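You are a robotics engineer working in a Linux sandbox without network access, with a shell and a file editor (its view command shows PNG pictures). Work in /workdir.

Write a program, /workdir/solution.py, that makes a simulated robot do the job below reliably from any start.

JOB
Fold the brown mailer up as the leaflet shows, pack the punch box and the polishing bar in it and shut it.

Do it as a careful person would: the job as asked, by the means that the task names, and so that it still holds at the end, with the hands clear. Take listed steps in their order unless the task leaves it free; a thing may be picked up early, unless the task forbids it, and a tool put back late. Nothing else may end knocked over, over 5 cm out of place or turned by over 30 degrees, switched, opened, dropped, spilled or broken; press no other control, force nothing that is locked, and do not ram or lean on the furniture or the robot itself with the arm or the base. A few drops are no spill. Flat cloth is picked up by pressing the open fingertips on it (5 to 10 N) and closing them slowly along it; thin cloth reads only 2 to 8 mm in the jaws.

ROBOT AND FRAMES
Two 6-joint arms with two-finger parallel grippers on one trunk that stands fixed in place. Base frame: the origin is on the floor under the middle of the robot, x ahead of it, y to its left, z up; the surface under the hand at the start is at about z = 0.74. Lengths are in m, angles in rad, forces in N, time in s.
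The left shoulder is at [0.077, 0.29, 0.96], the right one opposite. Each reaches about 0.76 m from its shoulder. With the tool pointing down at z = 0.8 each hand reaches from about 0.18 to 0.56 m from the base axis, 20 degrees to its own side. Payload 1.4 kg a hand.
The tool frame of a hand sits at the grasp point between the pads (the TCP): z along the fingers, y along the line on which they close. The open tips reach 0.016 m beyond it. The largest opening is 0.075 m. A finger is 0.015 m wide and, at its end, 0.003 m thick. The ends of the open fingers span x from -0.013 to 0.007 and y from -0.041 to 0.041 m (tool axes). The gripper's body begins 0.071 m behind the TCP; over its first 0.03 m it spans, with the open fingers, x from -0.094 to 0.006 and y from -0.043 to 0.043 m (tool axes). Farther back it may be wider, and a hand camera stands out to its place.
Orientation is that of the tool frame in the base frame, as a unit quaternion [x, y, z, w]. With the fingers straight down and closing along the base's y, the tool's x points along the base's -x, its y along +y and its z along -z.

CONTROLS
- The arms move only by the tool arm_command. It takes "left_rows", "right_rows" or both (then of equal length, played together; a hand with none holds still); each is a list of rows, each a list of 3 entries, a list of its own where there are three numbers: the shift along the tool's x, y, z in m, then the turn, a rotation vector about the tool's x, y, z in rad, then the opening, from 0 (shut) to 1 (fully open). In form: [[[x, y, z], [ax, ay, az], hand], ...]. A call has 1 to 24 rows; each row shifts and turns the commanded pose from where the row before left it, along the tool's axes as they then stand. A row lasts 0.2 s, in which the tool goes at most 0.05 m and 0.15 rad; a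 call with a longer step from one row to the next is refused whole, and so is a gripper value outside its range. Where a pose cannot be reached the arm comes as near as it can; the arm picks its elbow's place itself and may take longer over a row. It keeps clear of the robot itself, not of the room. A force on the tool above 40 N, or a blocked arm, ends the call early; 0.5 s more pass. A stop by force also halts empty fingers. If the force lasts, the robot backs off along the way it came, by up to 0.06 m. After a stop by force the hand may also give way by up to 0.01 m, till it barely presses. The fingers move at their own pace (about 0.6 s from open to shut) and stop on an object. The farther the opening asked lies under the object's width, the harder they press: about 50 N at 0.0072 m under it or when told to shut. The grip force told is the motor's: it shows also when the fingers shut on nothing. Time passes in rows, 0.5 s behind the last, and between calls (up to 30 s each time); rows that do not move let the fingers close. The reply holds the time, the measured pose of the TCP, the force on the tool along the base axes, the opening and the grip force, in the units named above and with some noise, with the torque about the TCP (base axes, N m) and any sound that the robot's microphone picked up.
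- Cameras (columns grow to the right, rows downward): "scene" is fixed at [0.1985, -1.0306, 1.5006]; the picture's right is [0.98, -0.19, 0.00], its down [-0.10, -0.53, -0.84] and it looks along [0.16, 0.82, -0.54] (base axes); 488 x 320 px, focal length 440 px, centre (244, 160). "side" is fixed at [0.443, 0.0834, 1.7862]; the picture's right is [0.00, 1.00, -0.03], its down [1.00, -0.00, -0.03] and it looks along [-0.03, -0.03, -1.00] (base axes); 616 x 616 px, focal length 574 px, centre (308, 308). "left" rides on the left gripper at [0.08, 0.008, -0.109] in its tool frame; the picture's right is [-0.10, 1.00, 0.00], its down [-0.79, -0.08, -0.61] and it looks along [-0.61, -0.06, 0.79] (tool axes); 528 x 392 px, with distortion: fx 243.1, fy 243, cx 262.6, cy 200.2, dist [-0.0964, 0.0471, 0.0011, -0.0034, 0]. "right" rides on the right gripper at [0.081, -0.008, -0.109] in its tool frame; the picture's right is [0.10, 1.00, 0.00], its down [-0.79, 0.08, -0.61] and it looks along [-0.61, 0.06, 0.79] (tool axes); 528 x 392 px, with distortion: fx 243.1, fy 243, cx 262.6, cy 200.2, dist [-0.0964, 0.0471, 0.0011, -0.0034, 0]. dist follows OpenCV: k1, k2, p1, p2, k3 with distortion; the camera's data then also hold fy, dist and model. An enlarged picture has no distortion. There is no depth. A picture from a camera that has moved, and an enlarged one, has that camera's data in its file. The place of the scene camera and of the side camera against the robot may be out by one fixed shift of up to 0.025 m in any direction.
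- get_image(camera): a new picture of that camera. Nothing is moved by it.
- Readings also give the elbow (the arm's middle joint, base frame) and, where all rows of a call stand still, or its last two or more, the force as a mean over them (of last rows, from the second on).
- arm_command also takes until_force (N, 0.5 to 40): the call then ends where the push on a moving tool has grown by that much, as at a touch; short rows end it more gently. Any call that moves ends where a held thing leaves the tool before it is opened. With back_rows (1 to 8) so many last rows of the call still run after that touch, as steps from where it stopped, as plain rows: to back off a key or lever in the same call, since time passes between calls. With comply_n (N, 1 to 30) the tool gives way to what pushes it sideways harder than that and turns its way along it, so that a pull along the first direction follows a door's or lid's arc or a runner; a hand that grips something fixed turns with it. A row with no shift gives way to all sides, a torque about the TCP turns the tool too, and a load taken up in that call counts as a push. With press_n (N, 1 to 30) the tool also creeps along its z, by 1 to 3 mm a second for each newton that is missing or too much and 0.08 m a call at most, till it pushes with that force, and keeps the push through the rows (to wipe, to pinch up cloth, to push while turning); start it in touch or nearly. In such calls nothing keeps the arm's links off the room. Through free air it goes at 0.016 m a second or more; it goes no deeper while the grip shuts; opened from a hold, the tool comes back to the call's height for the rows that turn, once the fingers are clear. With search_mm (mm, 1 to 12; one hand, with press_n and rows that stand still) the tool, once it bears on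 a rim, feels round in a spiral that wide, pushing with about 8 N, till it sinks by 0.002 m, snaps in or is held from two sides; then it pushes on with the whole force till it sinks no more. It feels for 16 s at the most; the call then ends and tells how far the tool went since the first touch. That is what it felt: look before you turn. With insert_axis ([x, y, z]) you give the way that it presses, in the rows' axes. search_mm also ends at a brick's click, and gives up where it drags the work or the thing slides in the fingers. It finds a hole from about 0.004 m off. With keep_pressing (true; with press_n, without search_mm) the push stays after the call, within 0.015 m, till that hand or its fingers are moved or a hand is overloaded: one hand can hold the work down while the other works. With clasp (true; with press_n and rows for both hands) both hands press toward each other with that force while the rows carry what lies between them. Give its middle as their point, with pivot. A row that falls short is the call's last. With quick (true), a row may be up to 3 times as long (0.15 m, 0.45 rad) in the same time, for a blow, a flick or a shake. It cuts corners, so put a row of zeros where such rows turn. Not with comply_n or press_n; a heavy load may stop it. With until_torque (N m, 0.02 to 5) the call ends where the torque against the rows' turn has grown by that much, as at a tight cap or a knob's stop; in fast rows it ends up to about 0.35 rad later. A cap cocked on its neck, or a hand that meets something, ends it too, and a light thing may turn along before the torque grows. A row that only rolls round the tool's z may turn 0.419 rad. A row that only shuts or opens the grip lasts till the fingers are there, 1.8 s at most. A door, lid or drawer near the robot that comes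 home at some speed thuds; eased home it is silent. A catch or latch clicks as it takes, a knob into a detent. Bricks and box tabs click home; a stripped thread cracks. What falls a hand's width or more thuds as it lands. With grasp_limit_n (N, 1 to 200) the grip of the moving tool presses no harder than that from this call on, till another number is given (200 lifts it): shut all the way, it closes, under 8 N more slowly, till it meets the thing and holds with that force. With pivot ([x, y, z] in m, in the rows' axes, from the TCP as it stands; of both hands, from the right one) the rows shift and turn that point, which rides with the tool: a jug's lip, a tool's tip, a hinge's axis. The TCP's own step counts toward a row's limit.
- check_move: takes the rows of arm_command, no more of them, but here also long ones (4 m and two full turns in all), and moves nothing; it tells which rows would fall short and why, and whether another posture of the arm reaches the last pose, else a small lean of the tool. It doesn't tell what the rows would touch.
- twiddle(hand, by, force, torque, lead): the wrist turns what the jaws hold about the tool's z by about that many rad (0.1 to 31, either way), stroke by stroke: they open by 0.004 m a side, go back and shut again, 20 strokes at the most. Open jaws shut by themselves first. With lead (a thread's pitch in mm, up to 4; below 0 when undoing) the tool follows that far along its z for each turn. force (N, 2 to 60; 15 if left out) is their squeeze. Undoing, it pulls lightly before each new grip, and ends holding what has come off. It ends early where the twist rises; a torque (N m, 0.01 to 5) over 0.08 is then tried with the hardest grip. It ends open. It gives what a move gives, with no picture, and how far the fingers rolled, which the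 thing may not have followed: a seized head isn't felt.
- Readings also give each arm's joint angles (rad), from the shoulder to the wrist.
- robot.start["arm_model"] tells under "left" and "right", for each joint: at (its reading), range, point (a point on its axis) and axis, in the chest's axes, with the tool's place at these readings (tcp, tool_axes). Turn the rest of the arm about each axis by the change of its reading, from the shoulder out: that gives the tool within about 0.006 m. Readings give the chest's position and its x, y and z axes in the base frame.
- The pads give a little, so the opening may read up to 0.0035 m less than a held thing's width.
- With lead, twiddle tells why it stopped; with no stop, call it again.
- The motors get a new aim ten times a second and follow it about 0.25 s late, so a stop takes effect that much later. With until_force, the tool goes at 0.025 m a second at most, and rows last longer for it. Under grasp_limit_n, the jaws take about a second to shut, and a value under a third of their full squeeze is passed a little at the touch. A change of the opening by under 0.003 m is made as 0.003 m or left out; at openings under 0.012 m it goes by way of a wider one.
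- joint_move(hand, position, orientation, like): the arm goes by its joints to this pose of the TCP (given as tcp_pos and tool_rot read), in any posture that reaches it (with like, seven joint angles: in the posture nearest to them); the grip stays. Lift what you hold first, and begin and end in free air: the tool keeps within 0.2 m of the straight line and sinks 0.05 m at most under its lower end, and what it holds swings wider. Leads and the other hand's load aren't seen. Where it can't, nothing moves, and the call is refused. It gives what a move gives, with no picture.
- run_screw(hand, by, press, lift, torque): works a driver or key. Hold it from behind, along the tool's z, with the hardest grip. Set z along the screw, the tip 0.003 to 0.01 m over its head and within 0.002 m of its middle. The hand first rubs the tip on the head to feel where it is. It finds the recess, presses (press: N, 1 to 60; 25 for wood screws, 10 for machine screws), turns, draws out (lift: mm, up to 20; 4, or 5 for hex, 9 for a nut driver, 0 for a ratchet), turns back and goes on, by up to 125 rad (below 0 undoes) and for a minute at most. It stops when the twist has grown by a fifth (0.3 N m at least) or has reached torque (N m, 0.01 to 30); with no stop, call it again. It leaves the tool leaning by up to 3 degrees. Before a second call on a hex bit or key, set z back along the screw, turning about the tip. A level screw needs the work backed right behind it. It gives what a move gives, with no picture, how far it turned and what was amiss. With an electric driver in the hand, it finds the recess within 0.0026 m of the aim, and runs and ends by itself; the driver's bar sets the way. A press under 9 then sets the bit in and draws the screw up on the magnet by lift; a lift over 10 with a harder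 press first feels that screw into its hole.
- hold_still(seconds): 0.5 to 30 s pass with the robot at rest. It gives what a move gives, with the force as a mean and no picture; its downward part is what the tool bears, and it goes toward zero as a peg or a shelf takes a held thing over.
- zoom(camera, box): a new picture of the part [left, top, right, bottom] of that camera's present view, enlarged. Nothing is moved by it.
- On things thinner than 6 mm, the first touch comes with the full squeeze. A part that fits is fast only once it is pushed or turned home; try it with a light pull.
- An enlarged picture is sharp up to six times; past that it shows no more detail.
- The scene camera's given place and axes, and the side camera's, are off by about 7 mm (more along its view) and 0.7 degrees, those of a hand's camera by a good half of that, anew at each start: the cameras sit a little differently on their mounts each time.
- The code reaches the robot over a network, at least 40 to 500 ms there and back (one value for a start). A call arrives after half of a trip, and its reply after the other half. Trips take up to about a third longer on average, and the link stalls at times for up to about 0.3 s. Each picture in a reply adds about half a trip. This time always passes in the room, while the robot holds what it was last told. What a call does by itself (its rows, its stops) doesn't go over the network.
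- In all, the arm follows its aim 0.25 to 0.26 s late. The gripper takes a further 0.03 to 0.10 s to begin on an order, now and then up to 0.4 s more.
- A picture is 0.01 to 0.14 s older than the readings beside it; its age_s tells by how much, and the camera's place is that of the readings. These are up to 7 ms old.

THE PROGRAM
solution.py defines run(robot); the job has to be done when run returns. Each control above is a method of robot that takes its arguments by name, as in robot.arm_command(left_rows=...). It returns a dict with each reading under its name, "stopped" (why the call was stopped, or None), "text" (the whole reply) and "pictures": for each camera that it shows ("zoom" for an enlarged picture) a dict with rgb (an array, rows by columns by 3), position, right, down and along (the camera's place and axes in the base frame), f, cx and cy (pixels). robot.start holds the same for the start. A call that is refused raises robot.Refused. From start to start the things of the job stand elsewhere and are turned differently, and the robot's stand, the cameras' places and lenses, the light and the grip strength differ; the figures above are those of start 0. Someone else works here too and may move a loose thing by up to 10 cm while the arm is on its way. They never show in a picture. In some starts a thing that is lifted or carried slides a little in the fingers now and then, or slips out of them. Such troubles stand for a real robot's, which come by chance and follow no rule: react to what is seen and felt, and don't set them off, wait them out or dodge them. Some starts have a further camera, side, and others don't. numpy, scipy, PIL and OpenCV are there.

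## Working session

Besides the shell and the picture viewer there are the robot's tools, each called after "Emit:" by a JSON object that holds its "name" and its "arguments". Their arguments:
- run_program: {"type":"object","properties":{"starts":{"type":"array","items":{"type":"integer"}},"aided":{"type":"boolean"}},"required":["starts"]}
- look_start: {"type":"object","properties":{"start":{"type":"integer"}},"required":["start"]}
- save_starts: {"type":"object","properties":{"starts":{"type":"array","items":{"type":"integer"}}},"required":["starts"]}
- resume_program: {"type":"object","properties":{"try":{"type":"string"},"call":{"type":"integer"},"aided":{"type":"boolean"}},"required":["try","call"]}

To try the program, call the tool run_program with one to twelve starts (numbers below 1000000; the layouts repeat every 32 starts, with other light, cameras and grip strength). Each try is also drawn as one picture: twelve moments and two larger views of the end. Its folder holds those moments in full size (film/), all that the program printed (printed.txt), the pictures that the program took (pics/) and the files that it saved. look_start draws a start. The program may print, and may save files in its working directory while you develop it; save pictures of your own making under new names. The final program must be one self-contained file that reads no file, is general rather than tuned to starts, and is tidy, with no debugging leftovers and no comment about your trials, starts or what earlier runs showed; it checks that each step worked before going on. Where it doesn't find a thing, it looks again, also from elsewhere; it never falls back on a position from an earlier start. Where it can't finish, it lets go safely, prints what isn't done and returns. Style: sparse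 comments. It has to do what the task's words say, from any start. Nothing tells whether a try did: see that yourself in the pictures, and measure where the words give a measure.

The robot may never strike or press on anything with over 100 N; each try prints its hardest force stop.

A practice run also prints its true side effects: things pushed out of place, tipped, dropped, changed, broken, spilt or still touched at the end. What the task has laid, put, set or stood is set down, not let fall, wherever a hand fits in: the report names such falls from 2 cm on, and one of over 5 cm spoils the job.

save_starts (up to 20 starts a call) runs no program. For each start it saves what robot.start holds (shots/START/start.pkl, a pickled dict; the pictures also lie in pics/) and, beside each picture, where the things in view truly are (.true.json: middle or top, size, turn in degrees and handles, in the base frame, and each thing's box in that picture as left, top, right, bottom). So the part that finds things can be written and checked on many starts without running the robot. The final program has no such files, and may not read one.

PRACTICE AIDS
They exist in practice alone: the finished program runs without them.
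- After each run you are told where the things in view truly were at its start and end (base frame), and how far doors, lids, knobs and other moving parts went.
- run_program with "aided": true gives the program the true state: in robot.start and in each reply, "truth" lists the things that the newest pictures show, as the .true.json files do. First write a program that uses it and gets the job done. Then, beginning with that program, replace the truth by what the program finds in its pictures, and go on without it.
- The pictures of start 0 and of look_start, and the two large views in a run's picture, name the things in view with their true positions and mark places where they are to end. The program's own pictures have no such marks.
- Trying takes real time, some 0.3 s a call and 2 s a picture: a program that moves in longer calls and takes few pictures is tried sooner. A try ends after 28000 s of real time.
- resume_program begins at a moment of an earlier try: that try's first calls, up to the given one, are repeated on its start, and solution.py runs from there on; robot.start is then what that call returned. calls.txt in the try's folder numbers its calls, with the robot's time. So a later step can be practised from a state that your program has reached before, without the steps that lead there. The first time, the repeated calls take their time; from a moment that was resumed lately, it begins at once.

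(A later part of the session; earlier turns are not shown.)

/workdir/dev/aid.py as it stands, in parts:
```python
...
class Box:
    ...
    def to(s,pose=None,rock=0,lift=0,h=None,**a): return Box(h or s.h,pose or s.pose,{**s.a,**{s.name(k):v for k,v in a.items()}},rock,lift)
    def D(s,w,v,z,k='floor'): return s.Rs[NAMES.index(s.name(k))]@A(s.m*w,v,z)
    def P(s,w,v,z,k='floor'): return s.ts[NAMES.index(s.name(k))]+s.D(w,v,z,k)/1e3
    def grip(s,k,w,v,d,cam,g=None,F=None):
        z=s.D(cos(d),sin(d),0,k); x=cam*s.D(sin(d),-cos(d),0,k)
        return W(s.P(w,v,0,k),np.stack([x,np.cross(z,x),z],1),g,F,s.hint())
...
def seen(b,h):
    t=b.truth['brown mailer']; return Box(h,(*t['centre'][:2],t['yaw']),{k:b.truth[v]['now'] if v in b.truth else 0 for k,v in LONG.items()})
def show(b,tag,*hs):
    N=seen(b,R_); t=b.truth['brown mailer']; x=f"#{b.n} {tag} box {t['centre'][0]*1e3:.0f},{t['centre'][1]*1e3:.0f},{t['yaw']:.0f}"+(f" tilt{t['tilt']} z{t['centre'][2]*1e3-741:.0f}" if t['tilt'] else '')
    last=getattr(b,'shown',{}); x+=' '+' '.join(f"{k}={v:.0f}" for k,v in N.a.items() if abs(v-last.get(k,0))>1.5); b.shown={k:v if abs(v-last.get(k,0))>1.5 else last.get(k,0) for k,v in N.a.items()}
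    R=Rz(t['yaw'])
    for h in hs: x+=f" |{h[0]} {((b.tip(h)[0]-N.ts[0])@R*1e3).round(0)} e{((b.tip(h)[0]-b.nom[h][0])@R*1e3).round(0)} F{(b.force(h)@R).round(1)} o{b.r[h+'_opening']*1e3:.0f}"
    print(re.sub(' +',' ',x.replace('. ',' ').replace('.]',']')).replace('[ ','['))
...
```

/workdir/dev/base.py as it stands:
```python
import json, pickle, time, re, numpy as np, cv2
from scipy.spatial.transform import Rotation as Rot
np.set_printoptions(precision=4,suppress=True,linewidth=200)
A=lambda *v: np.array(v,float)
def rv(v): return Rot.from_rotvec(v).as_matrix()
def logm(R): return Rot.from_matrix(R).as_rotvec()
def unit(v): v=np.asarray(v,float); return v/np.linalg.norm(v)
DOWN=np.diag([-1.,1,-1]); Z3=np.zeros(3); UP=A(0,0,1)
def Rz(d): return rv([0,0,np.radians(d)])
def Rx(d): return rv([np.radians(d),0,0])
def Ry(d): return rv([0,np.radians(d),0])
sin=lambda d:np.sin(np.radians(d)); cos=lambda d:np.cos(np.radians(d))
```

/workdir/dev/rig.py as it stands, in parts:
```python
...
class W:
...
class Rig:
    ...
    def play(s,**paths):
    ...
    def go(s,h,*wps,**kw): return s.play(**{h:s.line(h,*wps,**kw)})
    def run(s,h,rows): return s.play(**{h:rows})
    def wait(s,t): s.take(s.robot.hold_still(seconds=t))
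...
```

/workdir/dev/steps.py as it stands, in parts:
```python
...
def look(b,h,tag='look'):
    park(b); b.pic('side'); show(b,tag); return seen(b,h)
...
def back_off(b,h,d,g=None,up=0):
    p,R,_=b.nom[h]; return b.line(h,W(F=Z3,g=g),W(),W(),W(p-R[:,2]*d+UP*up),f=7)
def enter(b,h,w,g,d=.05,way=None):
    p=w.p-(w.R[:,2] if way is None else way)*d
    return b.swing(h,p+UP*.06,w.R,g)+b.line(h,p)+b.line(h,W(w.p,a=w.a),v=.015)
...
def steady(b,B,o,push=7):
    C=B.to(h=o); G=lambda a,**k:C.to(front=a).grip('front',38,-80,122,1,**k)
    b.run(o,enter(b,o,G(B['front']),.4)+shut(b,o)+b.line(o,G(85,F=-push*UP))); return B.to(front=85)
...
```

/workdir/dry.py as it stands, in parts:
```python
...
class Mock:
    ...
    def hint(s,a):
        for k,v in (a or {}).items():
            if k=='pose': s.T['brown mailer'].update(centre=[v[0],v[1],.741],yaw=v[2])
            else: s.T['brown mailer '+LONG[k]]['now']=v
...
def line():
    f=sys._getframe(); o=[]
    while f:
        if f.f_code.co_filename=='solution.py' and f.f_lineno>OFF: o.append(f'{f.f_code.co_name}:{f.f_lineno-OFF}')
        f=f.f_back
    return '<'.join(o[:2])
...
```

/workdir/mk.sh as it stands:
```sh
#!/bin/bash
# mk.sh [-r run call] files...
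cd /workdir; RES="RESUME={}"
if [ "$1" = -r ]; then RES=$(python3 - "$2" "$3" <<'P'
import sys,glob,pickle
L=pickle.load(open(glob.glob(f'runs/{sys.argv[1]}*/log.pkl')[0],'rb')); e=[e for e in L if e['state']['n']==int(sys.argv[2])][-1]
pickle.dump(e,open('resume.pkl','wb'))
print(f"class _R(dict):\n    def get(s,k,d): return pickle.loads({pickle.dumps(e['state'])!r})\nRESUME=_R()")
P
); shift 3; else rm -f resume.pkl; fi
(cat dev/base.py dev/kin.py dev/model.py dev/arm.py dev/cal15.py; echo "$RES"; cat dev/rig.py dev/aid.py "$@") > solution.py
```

Emit:
{"name": "resume_program", "arguments": {"try": "034_start15", "call": 58, "aided": true}}

```text
start 15: the program ran to its end; ended at 246 s after 38 calls; force stops 0; side effects: none; picture: runs/035_start15/film.png
truly, at the start (base frame, m): brown mailer middle [0.432, 0.01, 0.741], turned -82.0 degrees; punch box middle [0.43, 0.319, 0.748], turned -140.0 degrees; brown mailer inside top [0.436, 0.011, 0.743], turned -82.0 degrees; polishing bar middle [0.533, -0.288, 0.748], turned -51.0 degrees; brown mailer left front ear middle [0.343, 0.093, 0.741], turned to -0.0 degrees (shut 90.0, open 0.0); brown mailer left outer wall middle [0.416, 0.117, 0.741], turned to -0.0 degrees (shut 90.0, open 0.0); brown mailer left wall top middle [0.411, 0.149, 0.741], turned to -0.0 degrees (shut 90.0, open 0.0); brown mailer left inner wall middle [0.407, 0.181, 0.741], turned to -0.0 degrees (shut 90.0, open 0.0); brown mailer front wall middle [0.356, -0.001, 0.741], turned to 0.0 degrees (shut 90.0, open 0.0); brown mailer left back ear middle [0.493, 0.116, 0.741], turned to 0.0 degrees (shut 90.0, open 0.0); brown mailer right front ear middle [0.372, -0.096, 0.741], turned to -0.0 degrees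 (shut 90.0, open 0.0); brown mailer back wall middle [0.509, 0.021, 0.741], turned to -0.0 degrees (shut 90.0, open 0.0); brown mailer right outer wall middle [0.448, -0.097, 0.741], turned to -0.0 degrees (shut 90.0, open 0.0); brown mailer left lid wing middle [0.57, 0.12, 0.741], turned to 0.0 degrees (shut 90.0, open 0.0); brown mailer right wall top middle [0.453, -0.129, 0.741], turned to -0.0 degrees (shut 90.0, open 0.0); brown mailer right back ear middle [0.521, -0.073, 0.741], turned to 0.0 degrees (shut 90.0, open 0.0)
truly, at the end (base frame, m): brown mailer middle [0.436, 0.006, 0.741], turned -88.0 degrees; punch box middle [0.43, 0.319, 0.748], turned -140.0 degrees; brown mailer inside top [0.44, 0.007, 0.743], turned -88.0 degrees; polishing bar middle [0.533, -0.288, 0.748], turned -51.0 degrees; brown mailer left inner wall middle [0.43, 0.179, 0.742], turned to -0.0 degrees (shut 90.0, open 0.0); brown mailer right inner wall middle [0.443, -0.166, 0.743], turned to -0.0 degrees (shut 90.0, open 0.0); brown mailer left wall top middle [0.431, 0.147, 0.742], turned to -0.0 degrees (shut 90.0, open 0.0); brown mailer left lid wing middle [0.506, 0.097, 0.842], turned to 0.2 degrees (shut 90.0, open 0.0); brown mailer right wall top middle [0.442, -0.134, 0.742], turned to 1.0 degrees (shut 90.0, open 0.0); brown mailer left front ear middle [0.4, 0.078, 0.773], turned to 95.0 degrees (shut 90.0, open 0.0); brown mailer left outer wall middle [0.432, 0.114, 0.742], turned to 0.4 degrees (shut 90.0, open 0.0); brown mailer right front ear middle [0.406, -0.068, 0.773], turned to 93.9 degrees (shut 90.0, open 0.0); brown mailer right lid wing middle [0.513, -0.079, 0.842], turned to 0.2 degrees (shut 90.0, open 0.0); brown mailer right outer wall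 middle [0.441, -0.102, 0.742], turned to 0.6 degrees (shut 90.0, open 0.0); brown mailer left back ear middle [0.472, 0.082, 0.775], turned to 91.3 degrees (shut 90.0, open 0.0); brown mailer right back ear middle [0.478, -0.067, 0.775], turned to 88.8 degrees (shut 90.0, open 0.0)
truly, parts that move: brown mailer left front ear turns from 90 (shut) to 0 (open) degrees: -0 at the start, -1.3 to 163.7 on the way, 95 at the end; brown mailer left outer wall turns from 90 (shut) to 0 (open) degrees: -0 at the start, -0 to 0.6 on the way, 0.4 at the end; brown mailer left wall top turns from 90 (shut) to 0 (open) degrees: -0 at the start, -0 to -0 on the way, -0 at the end; brown mailer left inner wall turns from 90 (shut) to 0 (open) degrees: -0 at the start, -0 to -0 on the way, -0 at the end; brown mailer front wall turns from 90 (shut) to 0 (open) degrees: 0 at the start, 0 to 89.3 on the way, 78.1 at the end; brown mailer left back ear turns from 90 (shut) to 0 (open) degrees: 0 at the start, 0 to 157.6 on the way, 91.3 at the end; brown mailer right front ear turns from 90 (shut) to 0 (open) degrees: -0 at the start, -1.3 to 161.9 on the way, 93.9 at the end; brown mailer back wall turns from 90 (shut) to 0 (open) degrees: -0 at the start, -0 to 133.8 on the way, 68 at the end
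#59 steady box 433,3,-89 front=85 back=77 lid=18 |l [-41 -52 32] e[-2 -1 -1] F[0.4 -0 -7.2] o3
#61 fear box 434,4,-88 fearR=43 |r [102 -31 23] e[-1 8 6] F[-1.5 1.3 -0.4] o0
#62 fear box 434,4,-88 fearR=100 |r [73 -16 23] e[-5 -1 5] F[-2.1 0.4 -0.5] o0
#63 fear box 434,4,-88 fearR=162 |r [49 -35 20] e[-3 -9 -1] F[-1.3 -1.2 -0.1] o0
#66 out box 434,4,-88 fearR=94
#68 bear box 433,4,-89 tilt1 z2 bearR=45 |r [103 31 17] e[-5 -7 0] F[-1 -0.9 -0.1] o0
#69 bear box 433,4,-89 bearR=100 |r [72 21 23] e[-7 -3 4] F[-0.9 0.1 -0.1] o0
#70 bear box 434,4,-89 back=68 bearR=154 |r [48 33 17] e[-2 7 6] F[-1.9 2 -0.9] o0
#73 out box 434,4,-88 bearR=89
#77 look box 434,4,-88 front=79
#78 steady box 436,6,-88 front=84 |r [40 -52 34] e[0 1 2] F[-0.6 0.1 -8 ] o3
#80 fear box 437,6,-88 fearL=49 |l [-101 -28 23] e[1 10 5] F[2.8 2 -1.3] o0
#81 fear box 437,6,-88 fearL=104 |l [-72 -15 23] e[5 0 4] F[2.5 0.4 -1 ] o0
#82 fear box 437,6,-88 fearL=164 |l [-47 -36 20] e[3 -9 -1] F[0.8 -1.3 -0.2] o0
#85 out box 437,6,-88 fearL=95
#87 bear box 436,6,-88 tilt5 z4 front=89 back=78 bearL=36 |l [-101 37 20] e[4 -3 1] F[1.3 -1 0.1] o0
#88 bear box 437,6,-88 front=84 back=75 bearL=105 |l [-71 23 27] e[6 -2 4] F[1.8 0.9 -0.2] o0
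#89 bear box 437,6,-88 back=68 bearL=158 |l [-45 33 17] e[3 7 4] F[0.7 1.1 -0.6] o0
#92 out box 437,6,-88 bearL=91
#96 look box 436,6,-88 front=78
```

```bash
cd /workdir
cat >> dev/steps.py <<'E'
def posture(B,lean,tilt):
    """Jaws across the side wall; the tool leans in from the side and away from the robot."""
    z0=B.D(-sin(lean),0,-cos(lean)); v=B.D(0,1,0); z=z0*cos(tilt)+v*sin(tilt); x=z0*sin(tilt)-v*cos(tilt)
    return np.stack([x,np.cross(z,x),z],1)
def side(b,B):
    h=B.h; o=OTHER[h]; a0=B['front']; B=steady(b,B,o,2); C=B.to(h=o); S=lambda a,F,**k:C.to(front=a,**k).grip('front',38,-80,122,1,F=F)
    def K(a,r,v,lean,tilt,gap,F):
        C=B.to(outer=a[0],top=a[1],inner=a[2]); n=C.D(0,0,-1,'inner'); R=posture(B,lean,tilt); y=B.D(-cos(lean),0,sin(lean))
        p=C.P(144.2+r,v,-1.5,'inner')-R[:,0]*(.0015-.0055*np.clip(R[:,0]@n/.08,-1,1))-y*(gap/2e3+.003*(y@n<0))
        return W(p,R,gap/75,-F*n,C.hint())
    b.go(o,S(a0+2,Z3,rock=0),S(a0+2,Z3,rock=8),S(a0+2,Z3,rock=16)); show(b,'tilt',o)
    w=W(B.P(190,-24,6),posture(B,55,0)); b.run(h,enter(b,h,w,0,.03,B.D(-1,0,0))); show(b,'under',h)
    b.play(**{h:b.line(h,K((12,1,1),44,-22,55,0,0,1),v=.008),o:b.line(o,S(a0+2,Z3,rock=8),S(85,Z3),W(F=-9*UP))}); show(b,'down',h,o)
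    b.go(h,*[K((a,5,4),38,v,l,t,0,1.7) for a,v,l,t in((25,-20,55,5),(40,-18,52,10),(55,-14,48,15),(70,-10,42,20),(88,-6,32,25))],v=.015); show(b,'up',h,o)
    b.go(h,*[K((90,8,6),38,-4,l,28,g,2) for l,g in((28,10),(26,20),(24,30),(22,40),(20,50))]); show(b,'open',h)
    b.go(h,*[K((92,t,i),38,0,l,30,g,3.5) for t,i,l,g in((25,10,16,55),(45,12,10,58),(65,14,5,58),(80,16,0,55))],v=.012); show(b,'over',h,o)
    b.go(h,*[K((91,t,i),38,0,0,30,g,3.5) for t,i,g in((90,22,48),(90,35,44),(90,48,38))],v=.012); show(b,'down',h,o)
    R=posture(B,0,30)
    for gg in((32,26,20),(15,11),(8,5,0)):
        b.go(h,*[W(B.P(79.5-max(g,10)/2,0,27),R,g/75,Z3,B.to(outer=90,top=90,inner=90).hint()) for g in gg],W(),W()); show(b,'squeeze',h); print(b.r[h+'_finger_force'])
    b.wait(2); b.go(h,W(g=.25),W(),W(),W()); show(b,'let',h); b.run(h,back_off(b,h,.08))
    b.go(o,S(a0,-UP)); b.run(o,back_off(b,o,.07,.3))
E
cat > dev/m.py <<'E'
def main(b):
    B=seen(b,R_); side(b,B); look(b,L)
E
./mk.sh -r 035 96 dev/steps.py dev/m.py && python3 dry.py 2>&1 | sed 's/l BODY-front [0-9],\? \?//; s/l fin-front 0,\? \?//' | grep -v ': *$'
```

```text
call 4 side:93<main:104: r fin-innerR 0
call 5 side:94<main:104: r fin-innerR 0
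call 7 side:96<main:104: r fin-innerR 0, HANDS -24
call 8 side:97<main:104: HANDS -31, 
call 9 side:100<main:104: HANDS -32, r BODY-outerR 0, r BODY-topR 2, r fin-outerR 0
call 10 side:100<main:104: HANDS -22, r BODY-outerR 0, r BODY-topR 2, r fin-outerR 0, r BODY-innerR 1
call 11 side:100<main:104: HANDS -19, r BODY-fearR 4, r BODY-outerR 0, r BODY-topR 0, r BODY-innerR 0, r fin-fearR 0, r fin-outerR 0, r fin-topR 0, r fin-innerR 0
call 12 side:101<main:104: HANDS -19, r BODY-outerR 4, r BODY-innerR 4
call 13 side:101<main:104: HANDS -19, r BODY-outerR 4, r BODY-innerR 4
call 14 side:102<main:104: HANDS 6, 
call 15 side:102<main:104: HANDS 6
dry ok 16 calls 283 s
```

```bash
cd /workdir && ls && cat mk.sh && wc -l dev/*.py *.py
```

```text
cal.pkl
col.pkl
col2.pkl
dev
dry.py
feas.py
geo.py
last.sh
mk.sh
mont.py
old
ortho.py
pics
resume.pkl
runs
shots
solution.py
start0
summ.py
t.py
t2.py
t3.py
t5.py
#!/bin/bash
# mk.sh [-r run call] files...
cd /workdir; RES="RESUME={}"
if [ "$1" = -r ]; then RES=$(python3 - "$2" "$3" <<'P'
import sys,glob,pickle
L=pickle.load(open(glob.glob(f'runs/{sys.argv[1]}*/log.pkl')[0],'rb')); e=[e for e in L if e['state']['n']==int(sys.argv[2])][-1]
pickle.dump(e,open('resume.pkl','wb'))
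print(f"class _R(dict):\n    def get(s,k,d): return pickle.loads({pickle.dumps(e['state'])!r})\nRESUME=_R()")
P
); shift 3; else rm -f resume.pkl; fi
(cat dev/base.py dev/kin.py dev/model.py dev/arm.py dev/cal15.py; echo "$RES"; cat dev/rig.py dev/aid.py "$@") > solution.py
   34 dev/aid.py
   24 dev/arm.py
   12 dev/base.py
   13 dev/box.py
    1 dev/cal15.py
   43 dev/calfit.py
   30 dev/kin.py
    0 dev/kin_head.py
   75 dev/lib.py
    2 dev/m.py
   71 dev/model.py
   80 dev/rig.py
  102 dev/steps.py
   48 dev/tb.py
   93 dry.py
   49 feas.py
   13 geo.py
   10 mont.py
   30 ortho.py
  359 solution.py
   11 summ.py
   12 t.py
   10 t2.py
   16 t3.py
   16 t5.py
 1154 total
```

```bash
cd /workdir && cat dev/rig.py dev/aid.py
```

```text
TIP=A(0,0,.016); KP=A(80,80,80,10,10,10); FRIC=A(.3,.55,.55,.06,.05,.05); L,R_='left','right'; OTHER={L:R_,R_:L}
class W:
    def __init__(s,p=None,R=None,g=None,F=None,a=None): s.p,s.R,s.g,s.F,s.a=p,R,g,F,a
def corner(R,n,g=0):
    """From the middle of the fingertips to their corner that lies farthest against the normal n."""
    m=R.T@n; soft=lambda x:np.clip(x/.08,-1,1)
    return R@A(.0015-.0055*soft(m[0]),-(g*.0375+.003)*soft(m[1]),0)
class Rig:
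    def __init__(s,robot):
        s.robot=robot; s.log=[]; s.cmd={}; s.nom={}; s.slack={}; s.truth={}; s.hint={}; s.r=robot.start
        for h in SIDE: s.sync(h)
        s.grip={h:min(1,s.r[h+'_opening']/.075) for h in SIDE}; s.n=0
        for k,v in RESUME.get(round(s.r['time'],1),{}).items(): setattr(s,k,v)
        if DRY: s.cmd={h:(lambda q:fk(h,q))(s.q_of(h,*s.nom[h][:2])) for h in SIDE}
        s.take(robot.start,0)
    def take(s,r,n=1):
        if 'left_tcp_pos' in r: s.r=r
        s.n+=n; s.truth={**s.truth,**{t['name'].replace('brown mailer ',''):t for t in r.get('truth',[])}}
        s.log.append(dict(state=dict(cmd=dict(s.cmd),nom=dict(s.nom),slack=dict(s.slack),grip=dict(s.grip),truth=s.truth,n=s.n),r={k:v for k,v in s.r.items() if k not in('pictures','text')},pics=r.get('pictures'),truth=r.get('truth')))
        if r.get('sound') or 'click' in r.get('text',''): print('SOUND',r.get('sound'),[x for x in r['text'].split('\n') if 'click' in x or 'sound' in x][:2])
        return r
    def pose(s,h): return np.array(s.r[h+'_tcp_pos']),Rot.from_quat(s.r[h+'_tool_rot']).as_matrix()
    def sync(s,h): s.cmd[h]=s.pose(h); s.nom[h]=(*s.tip(h),Z3); s.slack[h]=np.zeros(6)
    def q_of(s,h,tip,R):
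        q=true_ik(h,CAL[h],tip-R@TIP,R)
        if q is None: raise RuntimeError(f'no ik {h} {tip}')
        return q
    def at(s,h,q):
        p,R=true_tool(h,CAL[h],q); return p+R@TIP,R
    def tip(s,h): return s.at(h,ik(h,*s.pose(h)))
    def Jt(s,h,q):
        J=jac(h,q); return J[:3]+np.cross(J[3:].T,fk(h,q)[1]@TIP).T
    def rows(s,h,pts):
        out=[]; q0=s.q_of(h,*s.nom[h][:2])
        for p,R,g,F,a in pts:
            q=s.q_of(h,p,R); s.slack[h]=np.clip(s.slack[h]+(q-q0)/.004,-1,1); q0=q
            qc=q+(s.Jt(h,q).T@F+.8*FRIC*s.slack[h])/KP
            if np.any(qc<QLO) or np.any(qc>QHI) or qc[2]<BEND+.1: raise RuntimeError(f'limit {h} {qc.round(2)} {p}')
            out.append((*fk(h,qc),g,a)); s.nom[h]=(p,R,F)
        return out
    def line(s,h,*wps,v=.03,w=.09,f=3):
        p,R,F=s.nom[h]; g=s.grip[h]; out=[]
        for wp in wps:
            if not isinstance(wp,W): wp=W(wp)
            p1=p if wp.p is None else wp.p; R1=R if wp.R is None else wp.R; F1=F if wp.F is None else np.array(wp.F,float); g=g if wp.g is None else wp.g
            d=logm(R.T@R1); n=int(np.ceil(max(1,np.linalg.norm(p1-p)/v,np.linalg.norm(d)/w,np.linalg.norm(F1-F)/f)-1e-6))
            out+=[(p+(p1-p)*k/n,R@rv(d*k/n),g,F+(F1-F)*k/n,wp.a if k==n else None) for k in range(1,n+1)]; p,R,F=p1,R1,F1
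        s.grip[h]=g; return s.rows(h,out)
    def swing(s,h,tip,R,g=None):
        q0=s.q_of(h,*s.nom[h][:2]); q1=s.q_of(h,tip,R); n=max(1,int(np.abs(q1-q0).max()/.115)); s.grip[h]=g=s.grip[h] if g is None else g
        while True:
            P=[s.at(h,q0+(q1-q0)*k/n) for k in range(n+1)]
            if all(np.linalg.norm(a[0]-c[0])<.036 and np.linalg.norm(logm(a[1].T@c[1]))<.115 for a,c in zip(P,P[1:])): return s.rows(h,[(*x,g,Z3,None) for x in P[1:]])
            n+=1
    def play(s,**paths):
        n=max(len(v) for v in paths.values()); paths={h:v+[v[-1]]*(n-len(v)) for h,v in paths.items()}
        for i in range(0,n,24):
            a={}; s.hint=[[v[k][3] for v in paths.values()] for k in range(i,min(n,i+24))]
            for h,v in paths.items():
                p,R=s.cmd[h]; rows=[]
                for p1,R1,g,_ in v[i:i+24]:
                    rows.append([(R.T@(p1-p)).tolist(),logm(R.T@R1).tolist(),float(g)]); p,R=p1,R1
                a[h+'_rows']=rows; s.cmd[h]=(p,R)
            r=s.take(s.robot.arm_command(**a))
            if short:=[v for k,v in r.items() if 'out of reach' in k]: r['stopped']=r['stopped'] or str(short)
            if r['stopped']:
                for h in SIDE: s.sync(h)
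                raise RuntimeError('STOP '+r['stopped'])
        return r
    def go(s,h,*wps,**kw): return s.play(**{h:s.line(h,*wps,**kw)})
    def run(s,h,rows): return s.play(**{h:rows})
    def wait(s,t): s.take(s.robot.hold_still(seconds=t))
    def pic(s,cam): return s.take(s.robot.get_image(camera=cam))['pictures'][cam]
    def zoom_at(s,c,name,P,half):
        u,v=c.project(P); k=c.f[0]*half/np.linalg.norm(P-c.p); Wd,H=c.size; kx=k*Wd/H
        return s.take(s.robot.zoom(camera=name,box=[int(max(0,u-kx)),int(max(0,v-k)),int(min(Wd,u+kx)),int(min(H,v+k))]))['pictures']['zoom']
    def force(s,h):
        q=ik(h,*s.pose(h)); tau=KP*(ik(h,*s.cmd[h])-q)
        return np.linalg.lstsq(s.Jt(h,q).T/FRIC[:,None],tau/FRIC,rcond=None)[0]
    def save(s): pickle.dump(s.log,open('log.pkl','wb'))
LONG={'front':'front wall','back':'back wall','lid':'lid','tuck':'tuck flap'}
for n_,w_ in(('L','left'),('R','right')): LONG.update({k+n_:w_+' '+v for k,v in dict(fear='front ear',bear='back ear',outer='outer wall',top='wall top',inner='inner wall',wing='lid wing').items()})
class Box:
    """The mailer as the hand h sees it: w runs toward that hand's side, v toward the lid, in mm and degrees."""
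    def __init__(s,h,pose,a,rock=0,lift=0):
        s.h,s.pose,s.a,s.m=h,tuple(pose),a,-SIDE[h]
        Rs,ts=place((*pose[:2],np.radians(pose[2])),np.radians([a[k] for k in HINGES]))
        o=ts[0]+Rs[0]@A(0,.0475,0); r=rv(-Rs[0][:,0]*np.radians(rock)); s.Rs,s.ts=r@Rs,o+(ts-o)@r.T+UP*lift/1e3
    def name(s,k): return k if k in PANELS else k+s.h[0].upper()
    def __getitem__(s,k): return s.a[s.name(k)]
    def to(s,pose=None,rock=0,lift=0,h=None,**a): return Box(h or s.h,pose or s.pose,{**s.a,**{s.name(k):v for k,v in a.items()}},rock,lift)
    def D(s,w,v,z,k='floor'): return s.Rs[NAMES.index(s.name(k))]@A(s.m*w,v,z)
    def P(s,w,v,z,k='floor'): return s.ts[NAMES.index(s.name(k))]+s.D(w,v,z,k)/1e3
    def grip(s,k,w,v,d,cam,g=None,F=None):
        z=s.D(cos(d),sin(d),0,k); x=cam*s.D(sin(d),-cos(d),0,k)
        return W(s.P(w,v,0,k),np.stack([x,np.cross(z,x),z],1),g,F,s.hint())
    def hint(s): return {**s.a,'pose':s.pose}
def aim(h,az,lean,roll=0): m=-SIDE[h]; return Rz(m*az)@Ry(-lean)@DOWN@Rz(m*roll)
def seen(b,h):
    t=b.truth['brown mailer']; return Box(h,(*t['centre'][:2],t['yaw']),{k:b.truth[v]['now'] if v in b.truth else 0 for k,v in LONG.items()})
def show(b,tag,*hs):
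    N=seen(b,R_); t=b.truth['brown mailer']; x=f"#{b.n} {tag} box {t['centre'][0]*1e3:.0f},{t['centre'][1]*1e3:.0f},{t['yaw']:.0f}"+(f" tilt{t['tilt']} z{t['centre'][2]*1e3-741:.0f}" if t['tilt'] else '')
    last=getattr(b,'shown',{}); x+=' '+' '.join(f"{k}={v:.0f}" for k,v in N.a.items() if abs(v-last.get(k,0))>1.5); b.shown={k:v if abs(v-last.get(k,0))>1.5 else last.get(k,0) for k,v in N.a.items()}
    R=Rz(t['yaw'])
    for h in hs: x+=f" |{h[0]} {((b.tip(h)[0]-N.ts[0])@R*1e3).round(0)} e{((b.tip(h)[0]-b.nom[h][0])@R*1e3).round(0)} F{(b.force(h)@R).round(1)} o{b.r[h+'_opening']*1e3:.0f}"
    print(re.sub(' +',' ',x.replace('. ',' ').replace('.]',']')).replace('[ ','['))
def run(robot):
    b=Rig(robot)
    try: main(b)
    except RuntimeError as e:
        if DRY: raise
        print('ERR',e)
    finally: b.save()
DRY=False
```

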